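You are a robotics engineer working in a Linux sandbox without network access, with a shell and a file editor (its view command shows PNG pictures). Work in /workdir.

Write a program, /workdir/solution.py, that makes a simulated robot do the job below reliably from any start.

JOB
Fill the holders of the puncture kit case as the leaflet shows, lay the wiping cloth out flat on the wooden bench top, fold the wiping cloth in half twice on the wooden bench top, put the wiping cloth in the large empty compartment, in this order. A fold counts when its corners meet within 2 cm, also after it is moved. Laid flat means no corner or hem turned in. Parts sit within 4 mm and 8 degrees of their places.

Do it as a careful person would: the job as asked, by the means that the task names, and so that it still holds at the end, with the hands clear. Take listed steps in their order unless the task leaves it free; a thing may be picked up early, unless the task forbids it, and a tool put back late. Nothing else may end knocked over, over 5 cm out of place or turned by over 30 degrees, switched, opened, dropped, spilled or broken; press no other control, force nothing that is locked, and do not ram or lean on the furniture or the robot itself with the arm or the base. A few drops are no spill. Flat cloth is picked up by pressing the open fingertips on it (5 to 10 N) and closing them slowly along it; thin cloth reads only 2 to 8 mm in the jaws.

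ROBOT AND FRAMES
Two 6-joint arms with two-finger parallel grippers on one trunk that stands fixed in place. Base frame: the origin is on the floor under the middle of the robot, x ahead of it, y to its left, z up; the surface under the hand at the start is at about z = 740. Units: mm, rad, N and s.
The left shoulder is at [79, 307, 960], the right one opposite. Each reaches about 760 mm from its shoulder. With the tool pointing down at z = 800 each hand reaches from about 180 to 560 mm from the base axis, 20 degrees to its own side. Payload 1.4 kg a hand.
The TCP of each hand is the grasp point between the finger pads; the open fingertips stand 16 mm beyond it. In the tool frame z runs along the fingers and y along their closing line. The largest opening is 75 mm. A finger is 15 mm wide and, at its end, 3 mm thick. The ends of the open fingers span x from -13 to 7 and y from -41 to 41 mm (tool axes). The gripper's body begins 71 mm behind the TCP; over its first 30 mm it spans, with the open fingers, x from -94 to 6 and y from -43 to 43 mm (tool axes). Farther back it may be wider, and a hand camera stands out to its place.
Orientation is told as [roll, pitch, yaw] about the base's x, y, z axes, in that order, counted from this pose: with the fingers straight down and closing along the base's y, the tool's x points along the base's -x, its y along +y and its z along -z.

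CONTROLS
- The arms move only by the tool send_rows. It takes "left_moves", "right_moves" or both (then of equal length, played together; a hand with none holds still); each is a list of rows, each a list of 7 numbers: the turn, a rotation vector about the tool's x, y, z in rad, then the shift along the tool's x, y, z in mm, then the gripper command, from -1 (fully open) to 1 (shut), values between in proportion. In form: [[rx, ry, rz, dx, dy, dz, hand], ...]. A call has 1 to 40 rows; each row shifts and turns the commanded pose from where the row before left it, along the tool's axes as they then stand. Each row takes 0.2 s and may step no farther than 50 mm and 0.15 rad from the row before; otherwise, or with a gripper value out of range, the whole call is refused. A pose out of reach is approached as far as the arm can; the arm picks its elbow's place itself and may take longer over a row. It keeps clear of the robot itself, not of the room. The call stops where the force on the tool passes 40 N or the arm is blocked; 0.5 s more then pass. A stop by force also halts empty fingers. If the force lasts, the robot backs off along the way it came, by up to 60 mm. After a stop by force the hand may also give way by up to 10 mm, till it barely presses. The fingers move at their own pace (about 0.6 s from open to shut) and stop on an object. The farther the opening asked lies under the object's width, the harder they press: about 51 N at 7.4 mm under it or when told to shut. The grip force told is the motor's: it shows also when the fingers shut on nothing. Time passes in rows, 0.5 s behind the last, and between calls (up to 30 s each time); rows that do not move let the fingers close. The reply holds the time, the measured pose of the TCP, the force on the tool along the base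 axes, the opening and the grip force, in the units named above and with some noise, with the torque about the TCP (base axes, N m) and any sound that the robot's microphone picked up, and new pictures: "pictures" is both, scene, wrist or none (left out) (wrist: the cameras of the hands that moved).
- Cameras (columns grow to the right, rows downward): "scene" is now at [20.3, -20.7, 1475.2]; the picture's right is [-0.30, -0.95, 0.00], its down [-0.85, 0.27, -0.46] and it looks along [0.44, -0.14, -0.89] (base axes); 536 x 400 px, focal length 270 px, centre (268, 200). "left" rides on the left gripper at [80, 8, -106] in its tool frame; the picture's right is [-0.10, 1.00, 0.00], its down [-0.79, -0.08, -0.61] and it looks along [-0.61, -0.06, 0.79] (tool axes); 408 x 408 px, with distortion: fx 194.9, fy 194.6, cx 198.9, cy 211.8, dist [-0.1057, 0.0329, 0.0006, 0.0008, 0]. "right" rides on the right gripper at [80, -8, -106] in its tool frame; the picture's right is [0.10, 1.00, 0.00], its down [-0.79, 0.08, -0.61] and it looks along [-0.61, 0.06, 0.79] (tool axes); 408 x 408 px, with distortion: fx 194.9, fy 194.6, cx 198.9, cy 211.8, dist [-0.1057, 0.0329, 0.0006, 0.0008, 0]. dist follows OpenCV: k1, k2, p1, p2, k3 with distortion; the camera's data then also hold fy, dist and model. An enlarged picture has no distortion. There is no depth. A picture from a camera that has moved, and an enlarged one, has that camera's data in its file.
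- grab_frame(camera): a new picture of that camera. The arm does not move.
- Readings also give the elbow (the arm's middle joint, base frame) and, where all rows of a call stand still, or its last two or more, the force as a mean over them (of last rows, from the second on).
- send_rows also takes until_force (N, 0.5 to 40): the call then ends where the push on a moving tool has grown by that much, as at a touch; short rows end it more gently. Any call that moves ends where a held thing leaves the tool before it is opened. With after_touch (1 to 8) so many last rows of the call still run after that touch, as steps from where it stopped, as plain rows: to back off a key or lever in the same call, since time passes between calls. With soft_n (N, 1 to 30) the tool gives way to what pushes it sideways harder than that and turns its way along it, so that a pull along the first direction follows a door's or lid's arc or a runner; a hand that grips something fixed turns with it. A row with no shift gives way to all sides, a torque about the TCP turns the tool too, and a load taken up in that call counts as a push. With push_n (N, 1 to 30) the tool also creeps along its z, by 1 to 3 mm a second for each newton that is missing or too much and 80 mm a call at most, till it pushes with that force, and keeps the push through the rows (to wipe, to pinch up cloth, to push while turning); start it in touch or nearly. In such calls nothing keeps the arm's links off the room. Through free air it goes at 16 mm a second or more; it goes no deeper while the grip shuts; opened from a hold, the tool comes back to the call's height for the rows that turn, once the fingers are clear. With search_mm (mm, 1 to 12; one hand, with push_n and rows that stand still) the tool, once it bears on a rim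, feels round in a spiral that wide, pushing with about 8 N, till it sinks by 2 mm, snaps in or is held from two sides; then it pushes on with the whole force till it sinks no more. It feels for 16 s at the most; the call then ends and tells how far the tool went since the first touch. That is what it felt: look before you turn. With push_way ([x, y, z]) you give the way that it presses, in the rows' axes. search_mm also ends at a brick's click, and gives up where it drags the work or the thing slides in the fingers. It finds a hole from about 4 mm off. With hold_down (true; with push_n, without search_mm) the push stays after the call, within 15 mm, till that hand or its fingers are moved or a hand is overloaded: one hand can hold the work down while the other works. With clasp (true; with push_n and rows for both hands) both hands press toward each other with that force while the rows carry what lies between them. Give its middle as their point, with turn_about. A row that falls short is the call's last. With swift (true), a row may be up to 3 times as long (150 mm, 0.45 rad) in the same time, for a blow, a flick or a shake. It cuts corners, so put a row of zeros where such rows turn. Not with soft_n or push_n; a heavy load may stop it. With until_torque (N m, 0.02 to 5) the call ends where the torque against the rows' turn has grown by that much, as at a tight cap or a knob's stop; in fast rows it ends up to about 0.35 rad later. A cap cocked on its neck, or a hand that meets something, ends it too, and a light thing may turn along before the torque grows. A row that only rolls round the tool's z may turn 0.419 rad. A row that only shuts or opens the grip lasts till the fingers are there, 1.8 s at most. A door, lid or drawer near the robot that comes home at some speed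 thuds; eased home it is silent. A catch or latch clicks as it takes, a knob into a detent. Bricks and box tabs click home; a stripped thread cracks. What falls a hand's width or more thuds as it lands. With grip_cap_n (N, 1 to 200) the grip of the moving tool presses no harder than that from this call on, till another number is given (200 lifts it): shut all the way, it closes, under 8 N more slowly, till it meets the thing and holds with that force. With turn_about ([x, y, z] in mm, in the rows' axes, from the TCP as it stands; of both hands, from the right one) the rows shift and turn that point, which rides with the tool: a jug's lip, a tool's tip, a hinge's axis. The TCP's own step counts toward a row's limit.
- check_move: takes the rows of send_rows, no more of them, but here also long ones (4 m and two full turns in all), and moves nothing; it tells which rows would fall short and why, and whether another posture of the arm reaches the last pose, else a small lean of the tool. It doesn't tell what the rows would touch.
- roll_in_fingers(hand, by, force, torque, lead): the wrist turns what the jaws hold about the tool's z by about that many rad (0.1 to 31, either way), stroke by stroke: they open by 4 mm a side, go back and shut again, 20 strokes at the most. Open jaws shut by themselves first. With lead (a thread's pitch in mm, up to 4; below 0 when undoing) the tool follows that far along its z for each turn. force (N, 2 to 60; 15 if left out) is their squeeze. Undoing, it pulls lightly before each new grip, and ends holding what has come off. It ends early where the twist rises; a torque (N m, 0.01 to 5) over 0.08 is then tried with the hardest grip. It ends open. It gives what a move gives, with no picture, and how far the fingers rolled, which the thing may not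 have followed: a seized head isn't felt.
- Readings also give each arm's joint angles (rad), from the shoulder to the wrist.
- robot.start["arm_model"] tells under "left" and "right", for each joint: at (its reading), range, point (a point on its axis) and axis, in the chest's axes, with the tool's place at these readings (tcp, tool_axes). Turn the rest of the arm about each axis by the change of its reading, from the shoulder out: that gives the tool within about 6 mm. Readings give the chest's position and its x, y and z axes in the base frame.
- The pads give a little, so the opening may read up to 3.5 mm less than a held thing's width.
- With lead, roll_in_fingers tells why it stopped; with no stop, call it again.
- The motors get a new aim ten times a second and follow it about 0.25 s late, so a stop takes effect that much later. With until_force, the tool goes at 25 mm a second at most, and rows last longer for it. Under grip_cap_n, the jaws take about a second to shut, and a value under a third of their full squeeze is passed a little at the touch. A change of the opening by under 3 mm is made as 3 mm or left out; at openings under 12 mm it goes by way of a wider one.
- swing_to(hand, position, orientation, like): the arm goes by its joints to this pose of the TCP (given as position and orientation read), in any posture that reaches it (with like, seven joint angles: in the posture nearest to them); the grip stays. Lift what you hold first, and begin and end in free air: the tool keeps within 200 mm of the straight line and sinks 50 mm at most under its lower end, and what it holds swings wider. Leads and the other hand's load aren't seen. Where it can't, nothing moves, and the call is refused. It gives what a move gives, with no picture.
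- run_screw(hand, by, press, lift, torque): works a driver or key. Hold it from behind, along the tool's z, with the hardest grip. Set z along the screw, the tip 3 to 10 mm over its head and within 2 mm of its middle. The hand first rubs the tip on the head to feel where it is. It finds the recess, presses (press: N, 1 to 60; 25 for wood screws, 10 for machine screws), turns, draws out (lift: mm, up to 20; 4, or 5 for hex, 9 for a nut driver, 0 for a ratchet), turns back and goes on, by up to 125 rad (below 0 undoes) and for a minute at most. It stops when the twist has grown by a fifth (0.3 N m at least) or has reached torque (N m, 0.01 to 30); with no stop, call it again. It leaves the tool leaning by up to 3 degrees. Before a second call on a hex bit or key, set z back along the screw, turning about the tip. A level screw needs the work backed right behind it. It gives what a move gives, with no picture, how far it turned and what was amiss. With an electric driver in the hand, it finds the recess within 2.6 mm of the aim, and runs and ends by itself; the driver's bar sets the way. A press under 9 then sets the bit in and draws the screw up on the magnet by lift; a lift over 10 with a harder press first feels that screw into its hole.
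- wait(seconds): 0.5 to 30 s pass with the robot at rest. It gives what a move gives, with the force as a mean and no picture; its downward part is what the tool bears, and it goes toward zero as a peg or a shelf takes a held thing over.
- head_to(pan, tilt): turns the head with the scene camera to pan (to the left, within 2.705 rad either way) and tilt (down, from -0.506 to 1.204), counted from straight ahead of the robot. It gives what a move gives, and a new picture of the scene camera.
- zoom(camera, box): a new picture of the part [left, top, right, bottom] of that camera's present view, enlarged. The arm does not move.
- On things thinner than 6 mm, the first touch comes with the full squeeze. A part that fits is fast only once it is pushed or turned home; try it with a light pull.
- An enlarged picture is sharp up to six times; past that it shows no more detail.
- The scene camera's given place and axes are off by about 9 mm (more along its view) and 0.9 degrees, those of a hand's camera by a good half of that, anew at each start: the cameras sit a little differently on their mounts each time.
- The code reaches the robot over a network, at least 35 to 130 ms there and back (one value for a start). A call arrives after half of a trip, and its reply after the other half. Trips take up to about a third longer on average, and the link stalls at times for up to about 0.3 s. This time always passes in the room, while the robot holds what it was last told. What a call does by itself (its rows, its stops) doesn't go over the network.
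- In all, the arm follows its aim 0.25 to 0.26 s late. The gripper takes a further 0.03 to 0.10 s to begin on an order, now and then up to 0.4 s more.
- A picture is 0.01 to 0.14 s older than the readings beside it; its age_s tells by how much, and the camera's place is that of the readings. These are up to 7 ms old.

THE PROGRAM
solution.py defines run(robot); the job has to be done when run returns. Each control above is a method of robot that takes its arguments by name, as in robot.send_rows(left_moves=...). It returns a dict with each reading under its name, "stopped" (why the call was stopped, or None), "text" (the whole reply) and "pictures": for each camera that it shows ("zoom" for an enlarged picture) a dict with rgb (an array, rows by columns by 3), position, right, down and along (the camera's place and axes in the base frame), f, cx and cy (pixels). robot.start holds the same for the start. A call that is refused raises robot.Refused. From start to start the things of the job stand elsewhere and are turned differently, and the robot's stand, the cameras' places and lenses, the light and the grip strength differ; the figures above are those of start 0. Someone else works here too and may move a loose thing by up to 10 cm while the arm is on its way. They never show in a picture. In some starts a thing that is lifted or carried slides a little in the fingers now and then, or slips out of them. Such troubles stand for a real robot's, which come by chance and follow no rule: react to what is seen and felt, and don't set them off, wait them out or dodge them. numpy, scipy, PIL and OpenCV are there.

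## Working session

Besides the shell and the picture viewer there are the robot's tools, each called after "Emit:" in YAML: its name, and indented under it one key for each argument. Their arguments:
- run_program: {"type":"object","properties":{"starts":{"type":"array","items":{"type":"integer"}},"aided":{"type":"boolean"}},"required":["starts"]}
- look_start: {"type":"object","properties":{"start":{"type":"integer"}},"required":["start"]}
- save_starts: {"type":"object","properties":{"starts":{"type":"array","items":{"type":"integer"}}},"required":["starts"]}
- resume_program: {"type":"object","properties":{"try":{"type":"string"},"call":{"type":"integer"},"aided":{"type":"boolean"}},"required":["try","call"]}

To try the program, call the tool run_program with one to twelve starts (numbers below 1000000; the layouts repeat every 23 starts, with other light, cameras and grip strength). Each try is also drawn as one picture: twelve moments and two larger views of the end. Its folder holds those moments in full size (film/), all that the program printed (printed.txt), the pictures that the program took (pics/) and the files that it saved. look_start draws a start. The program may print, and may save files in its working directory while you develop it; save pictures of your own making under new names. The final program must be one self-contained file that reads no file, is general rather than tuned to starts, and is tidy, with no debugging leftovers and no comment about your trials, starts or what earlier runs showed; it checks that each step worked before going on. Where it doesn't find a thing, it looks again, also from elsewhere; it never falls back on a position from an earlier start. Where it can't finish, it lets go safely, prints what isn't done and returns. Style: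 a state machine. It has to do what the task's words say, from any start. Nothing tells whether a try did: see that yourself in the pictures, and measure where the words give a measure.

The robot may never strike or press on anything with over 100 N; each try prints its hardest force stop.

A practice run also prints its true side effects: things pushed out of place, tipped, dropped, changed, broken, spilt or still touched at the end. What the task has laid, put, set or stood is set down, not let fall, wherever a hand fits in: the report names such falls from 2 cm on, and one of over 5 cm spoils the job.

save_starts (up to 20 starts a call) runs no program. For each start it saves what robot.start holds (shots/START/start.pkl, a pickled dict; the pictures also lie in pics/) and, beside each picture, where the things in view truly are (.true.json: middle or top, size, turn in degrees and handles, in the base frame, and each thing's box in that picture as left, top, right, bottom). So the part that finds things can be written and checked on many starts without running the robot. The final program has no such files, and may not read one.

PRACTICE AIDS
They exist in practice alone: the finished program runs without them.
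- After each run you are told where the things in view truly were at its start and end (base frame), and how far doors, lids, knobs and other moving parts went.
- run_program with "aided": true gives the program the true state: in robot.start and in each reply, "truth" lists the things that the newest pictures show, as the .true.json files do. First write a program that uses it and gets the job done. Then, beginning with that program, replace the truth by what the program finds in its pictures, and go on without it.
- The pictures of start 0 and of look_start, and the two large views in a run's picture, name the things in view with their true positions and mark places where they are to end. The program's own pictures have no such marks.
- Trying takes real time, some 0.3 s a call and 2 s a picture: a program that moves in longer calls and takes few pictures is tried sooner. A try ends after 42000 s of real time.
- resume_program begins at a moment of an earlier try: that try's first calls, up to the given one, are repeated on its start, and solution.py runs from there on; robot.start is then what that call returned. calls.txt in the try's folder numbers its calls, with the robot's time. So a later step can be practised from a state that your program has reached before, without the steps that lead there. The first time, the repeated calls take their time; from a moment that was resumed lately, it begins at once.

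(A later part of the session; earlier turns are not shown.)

```bash
cd /workdir && cat src/82_planner.py src/83_filler.py dev/e9.py dev/x.py
```

```text
Grasp = namedtuple("Grasp", "cost hand tool hold")  # hold: the part's pose in the tool's frame
NO_GRASP = Grasp(np.inf, None, None, None)


class Planner:
    """Chooses how to grip a part, and whether it has to be set down and gripped anew on its way."""
    TILTS = np.arange(-0.9, 0.95, 0.1)

    def __init__(self, rig, layout, part, seat, held):
        self.least = -2.5 if held else 0.3  # the room asked for the fingers as they set the part down
        self.rig, self.layout, self.part, self.kind, self.seat = rig, layout, part, part.kind, seat
        self.clutter, self.walls = layout.clutter(part), layout.walls()

    def strain(self, hand, T, least=0.3):
        """What speaks against a pose of a hand around the part; infinite if it cannot be taken."""
        opening = self.kind.width + 6
        if joint_margin(hand, T) < -0.05 or deck_margin(T, opening) < 0:
            return np.inf
        outer = np.r_[apply(T, np.concatenate(finger_solids(opening))), apply(T, PALM) - EZ * 4,
                      apply(T, [CAMERA - EZ * 12]) - EZ * 28]
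        room = hand_clearance(T, opening, self.clutter)
        if min((outer[:, 2] - self.layout.ground(outer)).min(), hand_clearance(T, opening, self.walls), room + 2) < least:
            return np.inf
        reading = self.rig.calibration.reading_for(hand, T)
        margin = min(joint_margin(hand, shifted(reading, EZ * z)) for z in (0, 35))
        to_deck = min(deck_margin(shifted(reading, EZ * z), opening + 8) for z in (0, 18, 35))
        if margin < 0.06 or to_deck < 5:
            return np.inf
        return (3 * T[2, 0] ** 2 + 6 * T[2, 1] ** 2 + 4 * max(0.25 - margin, 0)
                + (max(7 - room, 0) / 4) ** 2 + max(20 - to_deck, 0) / 15
                + 0.05 * joints(hand, T)[5] ** 2 + np.linalg.norm(T[:3, 3] - ARM_BASE[hand]) / 1000)

    def grasps(self, T):
        """For each hand and each way of holding a part at a pose, the best grasp."""
        best = {}
        for variant in self.kind.variants(T):
            point = apply(variant, self.kind.grip) - EZ * self.kind.sink
            for closing in variant[:3, 1] * np.array([[1]] if self.kind.is_round else [[1], [-1]]):
                sway = np.clip(np.arcsin(closing[2]), -0.3, 0.3)
                if abs(closing[2]) > 0.9:
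                    closing, sway = np.cross(variant[:3, 0], closing), 0.0
                for tilt, hand in product(self.TILTS, HANDS):
                    tool = tips_pose(point, heading(closing) - np.pi / 2, tilt, sway)
                    tips = apply(tool, np.concatenate(finger_solids(self.kind.width + 10)))
                    tool[2, 3] += np.clip((self.layout.ground(tips) + 1.5 - tips[:, 2]).max(), 0, 6)
                    hold = inverse(tool) @ variant
                    key = hand, tuple(np.round(hold[:3, ::2].ravel(), 2))
                    best[key] = min(best.get(key, NO_GRASP), Grasp(self.strain(hand, tool), hand, tool, hold), key=by_first)
        return sorted((grasp for grasp in best.values() if np.isfinite(grasp.cost)), key=by_first)

    def placing(self, grasp, T, slack=0.0):
        """The best way to bring a part that is held so to a pose, or to lean off it by some slack."""
        options = []
        for variant in self.kind.variants(T):
            tool = variant @ inverse(grasp.hold)
            sway = turn_between(tool[:3, 1], level(heading(tool[:3, 1])))
            sway = unit(sway) * min(np.linalg.norm(sway), 0.05 + 2 * slack + (0.2 + 2.5 * slack) * (self.kind is LEVER))
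            lean = turn_between(tool[:3, 2], -EZ)
            lean = unit(lean) * np.clip(np.linalg.norm(lean) - 0.6, 0, slack * (self.kind is GLUE))
            tool = turned_about(tool, sway + lean, T[:3, 3])
            tool[2, 3] += apply(T, self.kind.corners)[:, 2].min() - apply(tool @ grasp.hold, self.kind.corners)[:, 2].min()
            options.append(grasp._replace(cost=self.strain(grasp.hand, tool, self.least), tool=tool))
        return min(options, key=by_first)

    def seating(self, grasp):
        placing = self.placing(grasp, self.seat)
        return placing if placing.tool[2, 2] < -0.74 else NO_GRASP

    def rests(self):
        """Poses in which the part could be set down, the handiest first."""
        kind, layout = self.kind, self.layout
        others = cKDTree(np.r_[self.clutter, self.walls][:, :2])
        spots = level_grid(layout.board[:3, 3] + [60, -170, 0], 270, 27.0, 0).reshape(-1, 3)
        spots = spots[(spots[:, 0] > 280) & (spots[:, 0] < 500)]
        room = np.minimum(others.query(spots[:, :2])[0], 80)
        between = (self.part.place + self.seat[:3, 3]) / 2
        order = np.argsort(np.linalg.norm(spots[:, :2] - [360, between[1]], axis=1) - 3 * room)
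        for spot in spots[order]:
            for yaw in np.radians([0] if kind.spins_freely(kind.stances[0]) else np.arange(0, 360, 30)):
                T = kind.resting(kind.stances[0], yaw, at_height(spot, layout.ground(spot)))
                foot = (apply(T, kind.cloud)[:, None] + circle(9, 0, 6)).reshape(-1, 3)
                if np.ptp(layout.ground(foot)) == 0 and others.query(foot[:, :2])[0].min() > 4 and not layout.on_pegs(foot):
                    yield T

    def detours(self, grasps):
        """Ways by a resting place: their cost, the first grasp and its placing there."""
        finals, ways = self.grasps(self.seat)[:12:2], []
        for count, rest in enumerate(self.rests()):
            onward = min((final.cost + self.placing(final, rest).cost for final in finals), default=np.inf)
            for grasp in grasps if np.isfinite(onward) else ():
                placing = self.placing(grasp, rest, 0.14)
                if np.isfinite(placing.cost):
                    ways.append((2.5 + grasp.cost + placing.cost + onward, grasp, placing))
            if count > (3 if self.kind.spins_freely(rest) else 30) * (1 if ways else 8):
                break
        return sorted(ways, key=by_first)

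    def first_grasps(self):
        """Grasps of the part where it lies that lead to its holder, the best first."""
        T = self.part.pose
        lean = self.kind.lean(T)
        if np.linalg.norm(lean) < 0.06:
            T = turned_about(T, lean, T[:3, 3])
        grasps = self.grasps(T)
        ways = [(grasp.cost + 1.5 * self.seating(grasp).cost, grasp) for grasp in grasps]
        if min((cost for cost, _ in ways), default=np.inf) > 5:
            ways += [way[:2] for way in self.detours(grasps)]
        best = {id(grasp): grasp._replace(cost=cost) for cost, grasp in sorted(ways, key=by_first, reverse=True)}
        return sorted((grasp for grasp in best.values() if np.isfinite(grasp.cost)), key=by_first)


class Filler:
    """Finds the parts and seats them in their holders."""
    SQUEEZE, PRESS = 25.0, 2.8

    def __init__(self, rig, bench):
        self.rig, self.bench, self.layout = rig, bench, Layout(rig.calibration)
        self.seated = set()  # of (kind, number of the holder)
        self.attempts = Counter()
        self.holder = self.part = self.grasp = None

    # Looking

    def survey(self):
        """Measure the case, the parts, the board and the cloth with the scene camera."""
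        rig, layout = self.rig, self.layout
        rig.park(*HANDS)
        self.bench.check_case()
        covered = spot_cloth(rig.turn_head(*HEAD_POSES[0]))
        layout.cloth = np.zeros((0, 3)) if covered is None else covered
        case = layout.case()[:3, 3]
        views = [rig.zoom_on([370, case[1] + aside, BENCH_Z], 215) for aside in (330, 20)] + [self.bench.view_holders()]
        layout.parts = self._parts_in(views)
        loose = [part.place for part in layout.parts if outside(layout.case(), CASE_HALF, part.place) > 0]
        near = np.mean(loose or [[320, case[1] + 280, 0]], 0) if layout.board is None else layout.board[:3, 3]
        board = spot_board(views[0], near)
        if board is not None:
            moved = layout.board is None or np.linalg.norm(board[:3, 3] - near) > 6
            layout.board = board
            if moved:
                layout.parts = self._parts_in(views)
        if layout.board is None:
            raise Setback("the parts board was not found")
        seen = self._see_case(views[2], layout.case())
        self.seated = {holder for holder in self.seated if self._sits(views[2], seen, holder, 4.2) is True}
        trace("survey", [(p.kind.name[-3:], int(p.place[0]), int(p.place[1]), round(p.score, 2)) for p in layout.parts], board is None)

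    def _parts_in(self, views, known=()):
        parts = []
        for kind in KINDS:
            own = [part for part in known if part.kind is kind]
            for part in sorted((p for view in views for p in self.layout.find(view, kind)), key=lambda p: -p.score):
                if all(np.linalg.norm(part.place - p.place) > 16 for p in own + parts):
                    own.append(part)
            parts += own[:len(kind.seats)]
        return parts

    def _part_in(self, holder):
        seat = self.layout.seat(*holder)[:3, 3]
        return next((p for p in self.layout.parts if p.kind is holder[0] and np.linalg.norm(p.place - seat) < 16), None)

    def _sits(self, view, case, holder, limit):
        """Whether a part appears within so many mm of its seat; None if it cannot be made out."""
        kind, number = holder
        seat = case @ kind.seats[number]
        found = self.layout.find(view, kind, seat)
        trace_fit("check", view, kind, found[0].pose if found else seat)
        if not found:
            trace("CHECK", kind.name, limit, "unseen", true_part(kind, number))
            return None
        T = found[0].pose
        moves = apply(turned_about(seat, -kind.turn_onto(T, seat), seat[:3, 3]), kind.corners) - apply(seat, kind.corners)
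        sight = unit(seat[:3, 3] - view.pose[:3, 3])
        shift, sway = (np.linalg.norm(np.cross(m, sight), axis=-1).max() for m in (T[:3, 3] - seat[:3, 3], moves))
        trace("CHECK", kind.name, limit, found[0].score, shift, sway, true_part(kind, number))
        return bool(max(shift, sway) < limit)

    def _other_views(self):
        """Views of what the deck hides from the scene camera, and of the rest of the bench."""
        rig, y = self.rig, self.layout.board[1, 3]
        for aside in (70, -70, 210, -210):
            hand = "left" if y + aside > -30 else "right"
            rig.park(other(hand))
            rig.jaws[hand] = 75.0
            rig.travel(hand, tool_pose([275, y + aside, 850], 0.0, -0.35), rest=1)
            yield rig.look(hand)
        rig.park(*HANDS)
        for pan, tilt in HEAD_POSES:
            wide = rig.turn_head(pan, tilt)
            for corner in product((0, 0.275, 0.55), (0.1, 0.35)):
                yield rig.zoom("scene", np.r_[corner, np.add(corner, 0.45)] * np.tile(wide.size, 2))

    def choose(self):
        """Take on the next empty holder and a part for it; False if all are filled."""
        empty = [(kind, k) for kind in KINDS for k in range(len(kind.seats)) if (kind, k) not in self.seated]
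        if not empty:
            return False
        kind, views = empty[0][0], self._other_views()
        for looks, view in enumerate(chain([None], views)):
            if view is not None:
                self.layout.parts = self._parts_in([view], self.layout.parts)
            placed = [self._part_in(holder) for holder in self.seated]
            free = [part for part in self.layout.parts if part.kind is kind and part not in placed]
            if free and (looks >= 2 or self.seated or len(self.layout.parts) == len(empty)):
                pairs = product([holder for holder in empty if holder[0] is kind], free)
                self.holder, self.part = min(pairs, key=lambda pair: self._awkwardness(*pair))
                return True
        raise Setback(f"no {kind.name} was found")

    def _awkwardness(self, holder, part):
        if self._part_in(holder):
            return -1 if self._part_in(holder) is part else 9
        return np.linalg.norm(part.kind.turn_onto(part.pose, self.layout.seat(*holder)))

    def _planner(self):
        return Planner(self.rig, self.layout, self.part, self.layout.seat(*self.holder), self.holds())

    def _in_sight(self, hand, T):
        """A pose of a hand, moved ahead until the deck is out of its camera's way."""
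        return self.rig.off_deck(hand, shifted(T, EX * max(190 - apply(T, CAMERA)[0], 0)))

    def _look_at_part(self, hand, T):
        """Measure the part anew from about this pose of a hand."""
        rig, part = self.rig, self.part
        T = self._in_sight(hand, T)
        while hand_clearance(T, 75.0, self.layout.clutter()) < 10:
            T = self._in_sight(hand, rig.raised(hand, T, T[2, 3] + 5))
        rig.park(other(hand))
        rig.jaws[hand] = 75.0
        rig.travel(hand, T, 835.0, rest=1)
        view = rig.zoom_on(apply(part.pose, part.kind.corners), 28, hand)
        found = self.layout.find(view, part.kind, part.pose)
        trace_fit("look", view, part.kind, found[0].pose if found else part.pose)
        if not found or found[0].score < part.kind.doubtful or np.linalg.norm(found[0].place - part.place) > 20:
            raise Setback(f"the {part.kind.name} is not where it was seen")
        trace("look", part.kind.name, found[0].score, found[0].place - part.place, part.kind.turn_onto(found[0].pose, part.pose), np.linalg.norm(part.kind.lean(found[0].pose)))
        part.pose = found[0].pose
        return unit(part.place - view.pose[:3, 3])

    def _look_from_aside(self):
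        """A lever shows only from the side which end is its tip."""
        part = self.part
        for _ in range(2):
            options = []
            for hand, yaw, tilt in product(HANDS, np.radians(np.arange(0, 360, 20)), (0.15, 0.3, 0.45, 0.6)):
                T = self._in_sight(hand, tool_pose(part.place, yaw, tilt) @ pose(UPRIGHT, [-12, 0, -65]))
                profile = abs(unit(part.place - apply(T, CAMERA)) @ part.pose[:3, 1])
                options.append((tilt - 4 * min(profile, 0.6) + 10 * max(0.25 - self.rig.margin(hand, T, 10), 0), hand, T))
            if abs(self._look_at_part(*min(options, key=by_first)[1:]) @ part.pose[:3, 1]) > 0.35:
                return

    # Picking

    def pick(self):
        """Grip the chosen part, lift it and see how it is held."""
        rig, part, grasp = self.rig, self.part, None
        if part.kind is LEVER:
            self._look_from_aside()
        for _ in range(4):
            before, grasp = grasp, self._best_grasp(grasp)
            if before and before.hand == grasp.hand and self._change(before, grasp) < 1:
                break
            self._look_at_part(grasp.hand, shifted(grasp.tool, EZ * 35))
        hand, tool, width = grasp.hand, grasp.tool, np.ptp(apply(grasp.hold, part.kind.corners)[:, 1])
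        trace("GRASP", part.kind.name, hand, grasp.cost, "yaw", heading(-tool[:3, 0]), "tilt", -tool[2, 0], "sway", tool[2, 1])
        rig.jaws[hand] = width + np.clip(hand_clearance(tool, width, self.layout.clutter(part)), 7, 14)
        rig.go({hand: [pose(tool[:3, :3], at_height(tool[:3, 3], rig.at(hand)[2, 3])), shifted(tool, EZ * 25)]}, 80, rest=1)
        rig.ease(hand, shifted(tool, EZ * 5), 2.0, 12.0)
        rig.ease(hand, tool, 0.7, 3.0)
        rig.set_jaws(hand, 0.0, loaded=True, grip_cap_n=self.SQUEEZE)
        hold = inverse(rig.at(hand)) @ tool @ grasp.hold
        hold[1, 3] = 0
        if abs(hold[2, 1]) < 0.1:
            hold = turned_about(hold, turn_between(hold[:3, 1], EY * np.sign(hold[1, 1])), hold[:3, 3])
        self.grasp = grasp._replace(hold=hold)
        trace("gripped", rig.width(hand), width, rig.at(hand)[:3, 3] - tool[:3, 3])
        if abs(rig.width(hand) - width) > 7:
            raise Setback(f"the {part.kind.name} was not gripped")
        lifted = shifted(tool, EZ * 25)
        rig.go({hand: [lifted]}, 70)
        if apply(lifted, CAMERA)[0] < 185:
            self._carry(self._in_sight(hand, shifted(lifted, EZ * 25)))

    @staticmethod
    def _change(before, grasp):
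        return np.linalg.norm(step_between(before.tool, grasp.tool) / ([0.45] * 3 + [20] * 3))

    def _best_grasp(self, before):
        """The best grasp, with a liking for the one chosen before."""
        grasps = self._planner().first_grasps()
        if not grasps:
            raise Setback(f"there is no way to grip the {self.part.kind.name}")
        if before:
            grasps.sort(key=lambda g: g.cost + 0.5 * min(self._change(before, g) + 2 * (g.hand != before.hand), 2))
        return grasps[0]

    def holds(self):
        return self.grasp is not None and self.rig.width(self.grasp.hand) > 6

    def _see_hold(self, margin=20):
        """Measure how the part sits in the fingers; gives the view."""
        rig, kind, (_, hand, _, hold) = self.rig, self.part.kind, self.grasp
        if not self.holds():
            raise Setback(f"the {kind.name} slipped from the fingers")
        tool = rig.at(hand)
        view = rig.zoom_on(apply(tool @ hold, kind.corners), margin, hand)
        to_part = np.kron(np.eye(2), hold[:3, :3].T)
        info = to_part @ spread_info([0.012, 0.012, 0.02], [1.2, 0.6, 0.8]) @ to_part.T
        fits = [fit_part(view, kind, tool @ hold, info, CLOSE[1:]), (tool @ hold, kind.doubtful + 0.05)]
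        for turn, along, out in product((0, -0.35, 0.35), (0, -9, 9), (0, 7)):
            slid = tool @ shifted(turned_about(hold, EY * turn, TIPS), [along, 0, out])
            T, score = fit_part(view, kind, slid, info / 60, CLOSE)
            fits.append((T, score - 0.12))
            if fits[0][1] > kind.doubtful + 0.12:
                break
        T, score = max(fits, key=itemgetter(1))
        trace("hold", score, fits[0][1], (inverse(tool) @ T)[:3, 3] - hold[:3, 3], np.linalg.norm(kind.turn_onto(T, tool @ hold)) * 57, rig.width(hand))
        trace_fit("hold", view, kind, T)
        self.grasp = self.grasp._replace(hold=inverse(tool) @ T)
        return view

    # Placing

    def _carry(self, target):
        """Bring the part to a pose of the hand, no higher than what lies on the way demands."""
        rig, (_, hand, _, hold) = self.rig, self.grasp
        things = np.r_[self.layout.clutter(self.part), self.layout.walls()]
        tree, load, start = cKDTree(things), apply(hold, self.part.kind.cloud), rig.at(hand)
        for height in np.arange(BENCH_Z + 50, BENCH_Z + 140, 10):
            ends = [rig.raised(hand, T, height) for T in (start, target)]
            path = ends[:1] + rig.route(hand, ends[1], 0.0, ends[0])
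            passed = [stepped(a, step_between(a, b) * share) for a, b in zip(path, path[1:]) for share in np.arange(8) / 7]
            if all(min(hand_clearance(T, rig.width(hand), things), tree.query(apply(T, load))[0].min()) > 12 for T in passed):
                break
        rig.go({hand: path + [target]}, 120, rest=1)

    def place(self):
        """Seat the held part, or else set it down where it can be gripped better."""
        self._see_hold()
        planner = self._planner()
        seating = planner.seating(self.grasp)
        ways = planner.detours([self.grasp._replace(cost=0)]) if seating.cost > 3 else []
        trace("PLACE", seating.cost, ways and ways[0][0])
        if ways and ways[0][0] < 1.5 * seating.cost:
            self._carry(shifted(ways[0][2].tool, EZ * 25))
            self._set_down(ways[0][2].tool)
        elif np.isfinite(seating.cost):
            self._carry(shifted(seating.tool, EZ * 30))
            self._seat(seating.tool)
        else:
            raise Setback(f"the {self.part.kind.name} cannot be placed as it is held")

    def _set_down(self, tool):
        hand = self.grasp.hand
        self.rig.move({hand: [shifted(tool, EZ * 5), pressing(hand, tool, 2.0)]}, 40, loaded=True)
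        self._release(12.0)

    def _release(self, play):
        rig, hand = self.rig, self.grasp.hand
        here = rig.at(hand)
        rig.move({hand: [here]}, 40, loaded=True)
        rig.work_jaws(hand, max(rig.width(hand), self.part.kind.width) + play, here)
        self.grasp = None
        rig.move({hand: [shifted(here, EZ * 35)]}, 70, rest=1)

    def put_back(self):
        """Set down whatever part is held, where it was taken."""
        if self.holds():
            if np.linalg.norm(self.rig.at(self.grasp.hand)[:2, 3] - self.grasp.tool[:2, 3]) > 10:
                self._carry(shifted(self.grasp.tool, EZ * 25))
            self._set_down(self.grasp.tool)
        elif self.grasp is not None:
            self._release(12.0)

    def _without_parts(self, view):
        view = copy(view)
        view.clear = view.clear.copy()
        view.hide([apply(part.pose, part.kind.corners) for part in self.layout.parts], 2)
        return view

    def _see_case(self, view, guess):
        """The case's pose in a close view."""
        view = self._without_parts(view)
        T, _, share = fit_case_widely(view, guess, 0.015, 0.6)
        trace("case", share, step_between(guess, T) * [57, 57, 57, 1, 1, 1], level=2)
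        trace_case(view, T)
        return T if share > 0.3 else guess

    def _aim(self, case):
        """The case's pose as the hand's camera shows it, and the pose of the hand that seats the part."""
        view, (kind, number) = self._see_hold(45), self.holder
        tool = self.rig.at(self.grasp.hand)
        T = self.part.pose = tool @ self.grasp.hold
        case = self._see_case(view, case)
        seat = case @ kind.seats[number]
        axis = 2 if kind.is_round else 0
        return case, shifted(turned_about(tool, turn_between(T[:3, axis], seat[:3, axis]), T[:3, 3]), seat[:3, 3] - T[:3, 3])

    def _seat(self, target):
        rig, hand, (kind, number) = self.rig, self.grasp.hand, self.holder
        known = self.layout.case()
        self.part.pose = rig.at(hand) @ self.grasp.hold
        case = self.bench.sight_case(hand, self._without_parts(rig.look(hand)), least=0.35)
        if case is None:
            raise Setback("the case is not where it was seen")
        target = case @ inverse(known) @ target
        for vigour in (2.4, 3.2):
            rig.move({hand: [shifted(target, EZ * 13)]}, 60, rest=1)
            case, target = self._aim(case)
            rig.ease(hand, shifted(target, EZ * 3), 0.5, 2.0)
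            trace_seat(self, "over", case, target)
            rig.move({hand: [pressing(hand, target, self.PRESS)]}, 30, rest=1, loaded=True)
            trace("SEAT", kind.name, int(vigour), rig.at(hand)[:3, 3] - target[:3, 3])
            trace_seat(self, "pressed", case, target)
            self._jiggle(hand, target, vigour)
            trace("SEARCHED", rig.at(hand)[:3, 3] - target[:3, 3])
            trace_seat(self, "stirred", case, target)
            if rig.at(hand)[2, 3] - target[2, 3] < 2.5:
                break
        self._release(6.0)
        rig.calibration.unsettle_case()
        self.attempts[self.holder] += 1
        self.part.pose = case @ kind.seats[number]
        view = self._look_back(hand, target)
        limit = min(2.7 + 0.5 * self.attempts[self.holder], 4.2)
        if self._sits(view, self._see_case(view, case), self.holder, limit) is False:
            raise Setback(f"the {kind.name} does not sit in its holder")
        self.seated.add(self.holder)

    def _jiggle(self, hand, tool, force):
        """Press the part down and work it to and fro, so that it slips off a holder's wall into its seat."""
        across = level(heading(tool[:3, 1]))
        path = []
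        for step in range(1, 37):
            swell = force * min(0.6 + step / 40, 1, (36 - step) / 6)
            aside = swell * (np.cross(EZ, across) * np.sin(step * np.pi / 8) + 0.4 * across * np.sin(step * 1.3))
            T = turned_about(pressing(hand, tool, self.PRESS, aside), EZ * 0.015 * swell * np.sin(step), tool[:3, 3])
            path.append(self.rig.off_deck(hand, T, self.rig.width(hand), 5))
        self.rig.move({hand: path}, 60, rest=1, loaded=True)

    def _look_back(self, hand, tool):
        """A view of the part that was let go at this pose of the hand."""
        rig = self.rig
        above = rig.raised(hand, tool, tool[2, 3] + 50 + 15 * (self.part.kind is GLUE))
        ahead = self._in_sight(hand, shifted(above, unit(above[:3, 0] * [-1, -1, 0]) * 35))
        rig.go({hand: [ahead if rig.margin(hand, ahead) > 0.05 else self._in_sight(hand, above)]})
        rig.set_jaws(hand, 75.0, 2)
        return rig.zoom_on(apply(self.part.pose, self.part.kind.corners), 45, hand)
def main(robot):
    x=X(robot);rig,b,cal=x.rig,x.b,x.cal
    rig.park(*HANDS);b.find_case()
    b.sight_case('scene',b.view_holders())
    for h in HANDS: b.calibrate(h);rig.park(h)
    f=Filler(rig,b);bad=0
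    for k in range(22):
        try:
            f.survey()
            if not f.choose(): trace('DONE');break
            f.pick();f.place()
        except Setback as e:
            trace('SETBACK',e);f.put_back();bad+=1
            if bad>5: break
# experiment helpers (aided)
class X:
    def __init__(s,robot,state=None):
        s.robot=Spy(robot)
        if state: s.robot.start=s.robot.wait(seconds=0.5)
        s.rig=Rig(s.robot);s.b=Bench(s.rig);s.cal=s.rig.calibration
        if state:
            s.cal.__dict__.update(state['cal']);s.off=state['off'];s.yc=state['yc'];s.rig.jaws=state['jaws'];_DBG['n']+=state['n']
    def save(s,tag):
        dump(tag,dict(cal=s.cal.__dict__,off=s.off,yc=s.yc,jaws=s.rig.jaws,n=_DBG['n'],clock=_DBG['clock'],pos=s.rig.last['left_position']))
    def setup(s):
        rig,b,cal=s.rig,s.b,s.cal
        rig.park(*HANDS);b.find_case()
        b.sight_case('scene',rig.zoom_on(apply(cal.case(),[-90,0,0]),110))
        for h in HANDS: b.calibrate(h);rig.park(h)
        C=cal.case();t=thing('puncture kit case')[0]
        s.off=C@inverse(pose(rot(EZ*np.radians(t['yaw']+90)),[*t['centre'][:2],740]))
        bd=thing('puncture parts board')[0]['centre']
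        s.yc=min(0,bd[1]-110-180)
        h='right';sg=np.sign(C[1,1]);p=apply(C,[-22,-98*sg,23]);yaw=heading(C[:3,0]*sg)
        for tl in np.arange(0.0,0.8,0.05):
            T=tool_pose(p,yaw,tl)
            if min(rig.margin(h,shifted(T,EZ*30)),rig.margin(h,shifted(T,-EY*440)))>0.15: break
        rig.jaws[h]=14;rig.travel(h,shifted(T,EZ*30));rig.go({h:[T]},60);rig.set_jaws(h,0);trace('wall',rig.width(h))
        d=EY*(s.yc-380-C[1,3]-abs(C[1,0])*150)
        rig.go({h:[shifted(T,d)]},80,loaded=True);trace('wall',rig.width(h),rig.force(h));rig.set_jaws(h,14);rig.park(h)
        b.find_case();trace('slid',d,cal.case()[:3,3]-C[:3,3],np.degrees(heading(cal.case()[:3,0])-heading(C[:3,0])))
    def look(s,tag,c=None,r=240):
        v=s.rig.zoom_on(np.array([400,s.yc,740]) if c is None else c,r);snap(tag,v.rgb)
        dump('v',(v.rgb.astype(np.uint8),v.pose,v.focal,v.centre,thing('wiping cloth'),s.off))
        k=true_cloth(tag);return None if k is None else apply(s.off,k)
    def lean(s,h,p,yaw,least=0.0,up=40):
        for tl in np.arange(least,1.1,0.05):
            T=tool_pose(p,yaw,tl)
            if min(s.rig.margin(h,T),s.rig.margin(h,shifted(T,EZ*up)))>0.04: break
        return shifted(T,p-apply(T,[1.5,0,16])+EZ*5.5*abs(np.sin(tl)))
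    def pinch(s,h,p,yaw,opening=36,least=0.0,push=7,lift=15,pic=True):
        rig=s.rig;T=s.lean(h,np.array([p[0],p[1],741.]),yaw,least)
        rig.jaws[h]=opening;rig.travel(h,shifted(T,EZ*40),800);rig.go({h:[shifted(T,EZ*6)]},80)
        rows=rig.still(h,5)+[[0.]*6+[1-w/37.5] for w in np.linspace(opening,0,9)[1:]]
        rig.jaws[h]=0;st=rig.send({h:rows},push_n=push,push_way=[float(x) for x in -T[2,:3]])
        trace('pinch',h,st,rig.width(h),rig.at(h)[:3,3]-T[:3,3],rig.force(h))
        rig.go({h:[shifted(T,EZ*lift)]},60);trace(' lifted',rig.width(h))
        if pic: snap('hand',rig.zoom(h,[130,150,270,290]).rgb)
        return T
def run(robot):
    try: main(robot)
    except Exception as e:
        import traceback;print('CRASH',repr(e),[(f.name,f.lineno) for f in traceback.extract_tb(e.__traceback__)])
    finally: print(' '*2500)
```

```bash
cd /workdir && cat src/30_case.py src/55_layout.py && sed -n 1,110p src/40_parts.py
```

```text
# ----------------------------------------------------------------------------- the case
# Its frame lies on the bench under its middle, with x toward the large compartment.

CASE_HALF = np.array([195.0, 100.0])
CASE_FLOOR, CASE_HEIGHT = 4.0, 22.0
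DIVIDER_X, SLOT_X, RING_X, COMPARTMENT_X = -2.0, -66.3, -158.1, 95.5
# y, half width, half length, wall height
SLOTS = [(69, 10.1, 53.0, 6.5), (23, 10.1, 53.0, 6.5), (-23, 11.4, 44.0, 9.7), (-69, 11.4, 44.0, 9.7)]
RINGS = [(61, 23.25), (-9, 16.5), (-68, 13.5)]  # y, inner radius
WALL, RING_HEIGHT, FINGER_GAP = 3.8, 6.6, 16.0


def case_shell():
    rings = []
    for inset, z in ((3, 3), (1.3, 5), (0, 10), (0, 20), (0.8, 21.6)):
        corner = circle(12 - inset, z) @ rot(EZ * 0.001).T
        rings.append(corner + np.sign(corner) * [*(CASE_HALF - 12), 0])
    return np.concatenate(rings)


def case_walls():
    """Points on the upright faces inside the case: x, y, normal x, normal y, height."""
    rows = []

    def face(start, end, normal, height, count):
        rows.extend([*p, *normal, height] for p in np.linspace(start, end, count))

    for y, width, length, height in SLOTS:
        for end in (-1, 1):
            gap, inner, outer = (SLOT_X + end * d for d in (FINGER_GAP + 3, length, length + WALL))
            face((inner, y - 8), (inner, y + 8), (-end, 0), height, 6)
            face((outer, y - 11), (outer, y + 11), (end, 0), height, 8)
            for side in (-1, 1):
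                near, far = y + side * width, y + side * (width + WALL)
                face((gap, near), (inner - 3 * end, near), (0, -side), height, 9)
                face((gap, far), (inner, far), (0, side), height, 10)
    for y, radius in RINGS:
        for out in circle(1, 0, 40)[:, :2]:
            rows.append([*((RING_X, y) + out * radius), *-out, RING_HEIGHT])
            rows.append([*((RING_X, y) + out * (radius + WALL)), *out, RING_HEIGHT])
    for end in (-1, 1):
        x = DIVIDER_X + end * WALL / 2
        face((x, -88), (x, 88), (end, 0), 17.1, 40)
    return np.array(rows, float)


CASE_SHELL, CASE_WALLS = case_shell(), case_walls()
CASE_RIM = np.linspace(rectangle(CASE_HALF - 3), np.roll(rectangle(CASE_HALF - 3), 1, 0), 90).reshape(-1, 3)
CASE_TOPS = np.r_[CASE_WALLS[:, [0, 1, 4]] + EZ * CASE_FLOOR, CASE_RIM + EZ * CASE_HEIGHT]


def shell_edges(view, T, reach):
    """The case's outline: blue inside, wood outside."""
    points, pixels, normals = outline(view, T, CASE_SHELL, 5.0)
    keep = view.shows(pixels) & view.faces(apply(T, points))
    points, pixels, normals = points[keep], pixels[keep], normals[keep]
    offsets = np.arange(-reach - 1, reach + 1.5)
    blue = np.clip(view.blueness, -0.12, 0.12)
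    inside, outside = (profiles(blue, pixels, normals, offsets + d) for d in (-2, 2))
    found, height = peaks(np.minimum(inside, -outside) + 0.3 * (inside - outside), offsets)
    return Edges(view, points, normals, pixels + normals * found[:, None], (height > 0.05) * 0.2)


def wall_edges(view, T, reach):
    """The walls inside the case: dark bands between their lit tops and the floor."""
    foot = np.c_[CASE_WALLS[:, :2], np.full(len(CASE_WALLS), CASE_FLOOR)]
    top = foot + EZ * CASE_WALLS[:, 4:]
    facing = np.c_[CASE_WALLS[:, 2:4], np.zeros(len(top))]
    at_top, at_foot, along = (view.project(apply(T, p)) for p in (top, foot, top + np.cross(EZ, facing)))
    normals = unit(along - at_top) @ [[0, -1], [1, 0]]
    width = ((at_foot - at_top) * normals).sum(1)
    normals, width = normals * np.sign(width)[:, None], np.abs(width)
    eye = apply(inverse(T), view.pose[:3, 3])
    keep = ((((eye - top) * facing).sum(1) > 0) & (width > 0.5) & view.faces(apply(T, top))
            & view.shows(at_top) & view.shows(at_foot))
    top, foot, normals, width = top[keep], foot[keep], normals[keep], width[keep, None]
    middle = (at_top + at_foot)[keep] / 2

    offsets = np.arange(-reach - 1, reach + 1.2, 0.5)
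    half = np.maximum(width / 2, 1.3)
    above, upper, lower, below = (profiles(view.light, middle, normals, offsets + d)
                                  for d in (-half - 1, 1 - half, half - 1, half + 1))
    found, height = peaks(above - upper + np.clip(7.5 - width, 0.3, 1) * (below - lower), offsets)
    beside = found[:, None] + np.c_[-half - 2, half + 2]
    contrast = height / (profiles(view.light, middle, normals, beside).mean(1) + 0.02)
    contrast *= (profiles(view.blueness, middle, normals, beside) > 0.03).all(1)
    points = np.where(width > 6.5, top, (top + foot) / 2)
    seen = view.project(apply(T, points)) + normals * found[:, None]
    return Edges(view, points, normals, seen, np.clip((contrast - 0.09) / 0.3, 0, 1))


def fit_case(view, guess, rough=()):
    """The case's pose in a view, its information, and the share of its walls that were found."""
    T, loose = guess, spread_info(0.1, 30)
    for reach in rough:
        T, _ = solve_pose(T, [shell_edges(view, T, reach)], guess, loose / 10, reach / 2)
    for reach in (6, 4, 3, 2, 2):
        edges = [wall_edges(view, T, reach), shell_edges(view, T, reach)]
        T, info = solve_pose(T, edges, guess, loose, reach / 3)
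    good, sought = agreement(T, edges[:1], 1.0)
    return T, info, good / max(sought, 80)


def fit_case_widely(view, guess, turn, enough=0.85):
    """As fit_case, when the camera may be turned by that much from where it is thought to be."""
    best = None
    for about in ((0, 0), (1, 0), (-1, 0), (0, 1), (0, -1), (1, 1), (1, -1), (-1, 1), (-1, -1)):
        start = stepped(view.pose, np.r_[about, 0, 0, 0, 0] * turn) @ inverse(view.pose) @ guess
        for rough in ((), (30, 30, 20, 20, 12, 8, 6)):
            fit = fit_case(view, start, rough)
            if best is None or fit[2] > best[2]:
                best = fit
            if best[2] > enough:
                return fit_case(view, best[0])
    return fit_case(view, best[0])


def spot_case(view):
    """The rough pose of a blue rectangle of the case's size, either way round, or None."""
    pitch = 5.0
    grid = level_grid((500, -100), 750, pitch, BENCH_Z + 15)
    pixels = view.project(grid)
    blue = np.clip((sample(view.blueness, pixels) - 0.05) / 0.1, -1, 1) * view.shows(pixels)
    blue[grid[..., 0] < 60] = 0
    patch = level_grid((0, 0), 250, pitch, 0)
    best, found = 0.45, None
    for yaw in np.radians(np.arange(-90, 90, 2)):
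        beyond = (np.abs(patch @ rot(EZ * yaw))[..., :2] - CASE_HALF).max(-1)
        kernel = (2.0 * (beyond < 0) - (beyond < 25)).astype(np.float32)
        score = cv2.filter2D(blue.astype(np.float32), -1, kernel, borderType=cv2.BORDER_CONSTANT)
        if score.max() > best * np.abs(kernel).sum():
            best = score.max() / np.abs(kernel).sum()
            found = pose(rot(EZ * yaw), [*grid.reshape(-1, 3)[score.argmax(), :2], BENCH_Z])
    return found



# ----------------------------------------------------------------------------- what lies where

class Part:
    def __init__(self, kind, T, score=1.0):
        self.kind, self.pose, self.score = kind, T, score

    @property
    def place(self):
        return self.pose[:3, 3]


class Layout:
    """The things on the bench, as far as they have been seen."""

    def __init__(self, calibration):
        self.case = calibration.case
        self.board, self.parts, self.cloth = None, [], np.zeros((0, 3))

    def ground(self, points):
        """The height of the bench, the board or the case's floor under points."""
        heights = BENCH_Z + CASE_FLOOR * (outside(self.case(), CASE_HALF, points) < 0)
        if self.board is None:
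            return heights
        return np.where(outside(self.board, BOARD_HALF, points) < 0, BOARD_TOP, heights)

    def on_pegs(self, points):
        """Whether any point is on the pegs between which the board holds cartridges."""
        return cKDTree(apply(self.board, BOARD_PEGS)[:, :2]).query(points[:, :2])[0].min() < 5

    def walls(self):
        return apply(self.case(), CASE_TOPS)

    def clutter(self, but=None):
        """Points on the loose things."""
        return np.concatenate([self.cloth[::4] + EZ * 12] + [apply(p.pose, p.kind.cloud) for p in self.parts if p is not but])

    def is_flat_under(self, kind, T):
        if self.board is None or cKDTree(self.walls()[:, :2]).query(apply(T, kind.cloud)[:, :2])[0].min() < 5:
            return False
        return self.ground(T[:3, 3] + circle(12, 0, 8)).min() >= self.ground(apply(T, kind.cloud)).max()

    def find(self, view, kind, expected=None):
        """The parts of a kind that a view shows, the clearest first; or only the one near an expected pose."""
        found = []
        for pixel in blobs(view, kind, BENCH_Z + 18):
            spot = view.on_level(pixel, BENCH_Z + 18)
            if 140 < spot[0] < 720 and (expected is None or np.linalg.norm(spot - expected[:3, 3]) < 35):
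                fits = [part for T in guesses(view, kind, pixel, self.ground(spot)) for part in self._fit(view, kind, T)]
                found += sorted(fits, key=lambda part: part.score)[-1:]
        if expected is not None:
            found += self._fit(view, kind, expected, 0.07)
        trace("fits", kind.name, np.array([p.score for p in found]), level=2)
        found = sorted((part for part in found if part.score > 0.42), key=lambda part: -part.score)
        return [part for k, part in enumerate(found)
                if all(np.linalg.norm(part.place - p.place) > 0.9 * kind.width for p in found[:k])]

    def _fit(self, view, kind, T, favour=0.0):
        """Fits from a guess; the farther one leans, the less it is believed."""
        slant, rolls = 0.08 if kind is CARTRIDGE else 0.03, (0,)
        if not self.is_flat_under(kind, T):
            slant, rolls = 0.45, (0,) if kind.is_round or favour else (0, -0.6, 0.6)
        info, reaches = resting_info(T, slant, 5 + 10 * slant), CLOSE if favour else WIDE
        fits = [fit_part(view, kind, T @ pose(rot(EX * roll), 0), info, reaches) for roll in rolls]
        return [Part(kind, S, score * (1 + favour - 0.1 * np.linalg.norm(kind.lean(S)))) for S, score in fits]

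    def seat(self, kind, number):
        return self.case() @ kind.seats[number]


# ----------------------------------------------------------------------------- the parts
# A part's frame lies in its middle. Round parts have z as their axis; the fingers close along y.

class Solid:
    """A convex piece of a part, of one colour."""

    def __init__(self, colour, points):
        self.colour, self.points = colour, np.asarray(points, float)
        self.middle = self.points.mean(0)
        self.planes = np.unique(np.round(ConvexHull(self.points).equations, 5), axis=0)

    def top(self, T):
        """The corners of its faces that look upward."""
        planes = self.planes[self.planes[:, :3] @ T[2, :3] > 0.4]
        return self.points[(np.abs(self.points @ planes[:, :3].T + planes[:, 3]) < 0.01).any(1)]

    def blocks(self, points, eye):
        """Which points it hides from an eye."""
        rate = unit(eye - points) @ self.planes[:, :3].T + 1e-9
        crossing = -(points @ self.planes[:, :3].T + self.planes[:, 3] + 0.15) / rate
        return np.where(rate < 0, crossing, 0).max(1) < np.where(rate > 0, crossing, np.inf).min(1)


def lathed(colour, *profile):
    return Solid(colour, np.concatenate([circle(radius, z) for z, radius in profile]))


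def slabs(colour, width, *sections):
    """A bar, piece by piece, from its sections: x, bottom, top."""
    return [Solid(colour, [[x, y * width / 2, z] for x, *ends in pair for z in ends for y in (-1, 1)])
            for pair in zip(sections, sections[1:])]


UPRIGHT, LYING = np.eye(3), rot(EY * np.pi / 2)


class Kind:
    """A kind of part: its shape, the ways it can rest, where it is gripped and where it belongs.

    The first solid has the colour by which it is found; the first stance is the one in its holder.
    The fingertips go `sink` below the point `grip`. A fit that scores under `doubtful` is not believed.
    """

    def __init__(self, name, solids, stances, holders, grip, sink, doubtful=0.45, is_round=True):
        self.name, self.solids, self.stances, self.is_round = name, solids, stances, is_round
        self.grip, self.sink, self.colour = np.array(grip, float), sink, solids[0].colour
        self.doubtful = doubtful
        self.corners = np.concatenate([solid.points for solid in solids])
        self.width = np.ptp(self.corners[:, 1])
        self.radius = np.linalg.norm(self.corners, axis=1).max()
        self.seats = [self.resting(stances[0], 0.0, [x, y, CASE_FLOOR]) for x, y in holders]
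        cells = np.stack(np.meshgrid(*(np.linspace(-h, h, int(h / 3) + 2) for h in self.corners.max(0))), -1)
        cells = cells.reshape(-1, 3)
        inside = [(cells @ s.planes[:, :3].T + s.planes[:, 3]).max(1) < 1 for s in solids]
        self.cloud = cells[np.any(inside, 0)]

    def resting(self, stance, yaw, ground):
        return pose(rot(EZ * yaw) @ stance, ground - EZ * (self.corners @ stance[2]).min())

    def spins_freely(self, R):
        return self.is_round and abs(R[2, 2]) > 0.7

    def lean(self, T, stance=None):
        """The least turn that takes a pose into a stance, by default the one in the holder."""
        stance = self.stances[0] if stance is None else stance
        if self.is_round and not self.spins_freely(stance):
            return turn_between(T[:3, 2], level(heading(T[:3, 2])))
        return turn_between(T[:3, :3] @ stance[2], EZ)

    def turn_onto(self, T, seat):
        """The least turn that makes a pose lie like a seat."""
        return turn_between(T[:3, 2], seat[:3, 2]) if self.is_round else rotvec(seat[:3, :3] @ T[:3, :3].T)

    def variants(self, T):
        """The poses that look the same and have their y about level."""
        if not self.is_round:
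            return [T]
        start = -np.arctan2(T[2, 1], -T[2, 0])
        spun = [T @ pose(rot(EZ * (start + a)), 0) for a in np.radians(np.arange(0, 360, 15))]
        return [S for S in spun if abs(S[2, 1]) < 0.14]


LEVER = Kind("tyre lever",
             slabs("yellow", 17.3, (-52, -5, 3), (-40, -6, 6), (22, -6, 6), (39, -6, -1), (51, -4, -2.2)),
             [UPRIGHT, rot(EX * np.pi / 2), rot(-EX * np.pi / 2)],
             [(SLOT_X, slot[0]) for slot in SLOTS[:2]], (0, 0, 0), 2.5, doubtful=0.68, is_round=False)
CARTRIDGE = Kind("gas cartridge",
                 [lathed("green", (-24.5, 11.1), (8.2, 11.1)),
                  lathed("pale", (-43, 0.5), (-42.2, 4.2), (-39.8, 7.8), (-36.2, 10.2), (-32, 11), (-24.5, 11)),
                  lathed("pale", (8.2, 11), (16.8, 11), (21.7, 9), (30, 4.4)), lathed("pale", (30, 4.4), (43, 4.5))],
                 [LYING], [(SLOT_X, slot[0]) for slot in SLOTS[2:]], (0, 0, -2), 5.5)
TIN = Kind("patch tin", [lathed("red", (3, 23), (10, 23), (11, 22)), lathed(None, (-11, 22.5), (3, 22.5))],
           [UPRIGHT], [(RING_X, RINGS[0][0])], (0, 0, 0), 1.0)
KEY = Kind("spoke key", [lathed("grey", (-8, 15.9), (8, 15.9))],
           [UPRIGHT, LYING], [(RING_X, RINGS[1][0])], (0, 0, 0), -0.5)
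GLUE = Kind("glue bottle",
            [lathed("orange", (-19.5, 13.2), (2, 13.2)), lathed("orange", (14.4, 7.8), (26, 7.8)),
             lathed("pale", (-26, 12), (-25, 13), (-19.5, 13)), lathed("pale", (2, 13), (7.8, 13), (14.4, 6.6))],
            [UPRIGHT, LYING], [(RING_X, RINGS[2][0])], (0, 0, -3), 8.0)
KINDS = (LEVER, CARTRIDGE, TIN, KEY, GLUE)  # in the leaflet's order


def showing(view, kind, T):
    """The corners of what shows of each solid.

    The key's sides mirror the case, and a lever's are often lost in their own shade.
    """
    whole = {solid: solid.points for solid in kind.solids if solid.colour}
```

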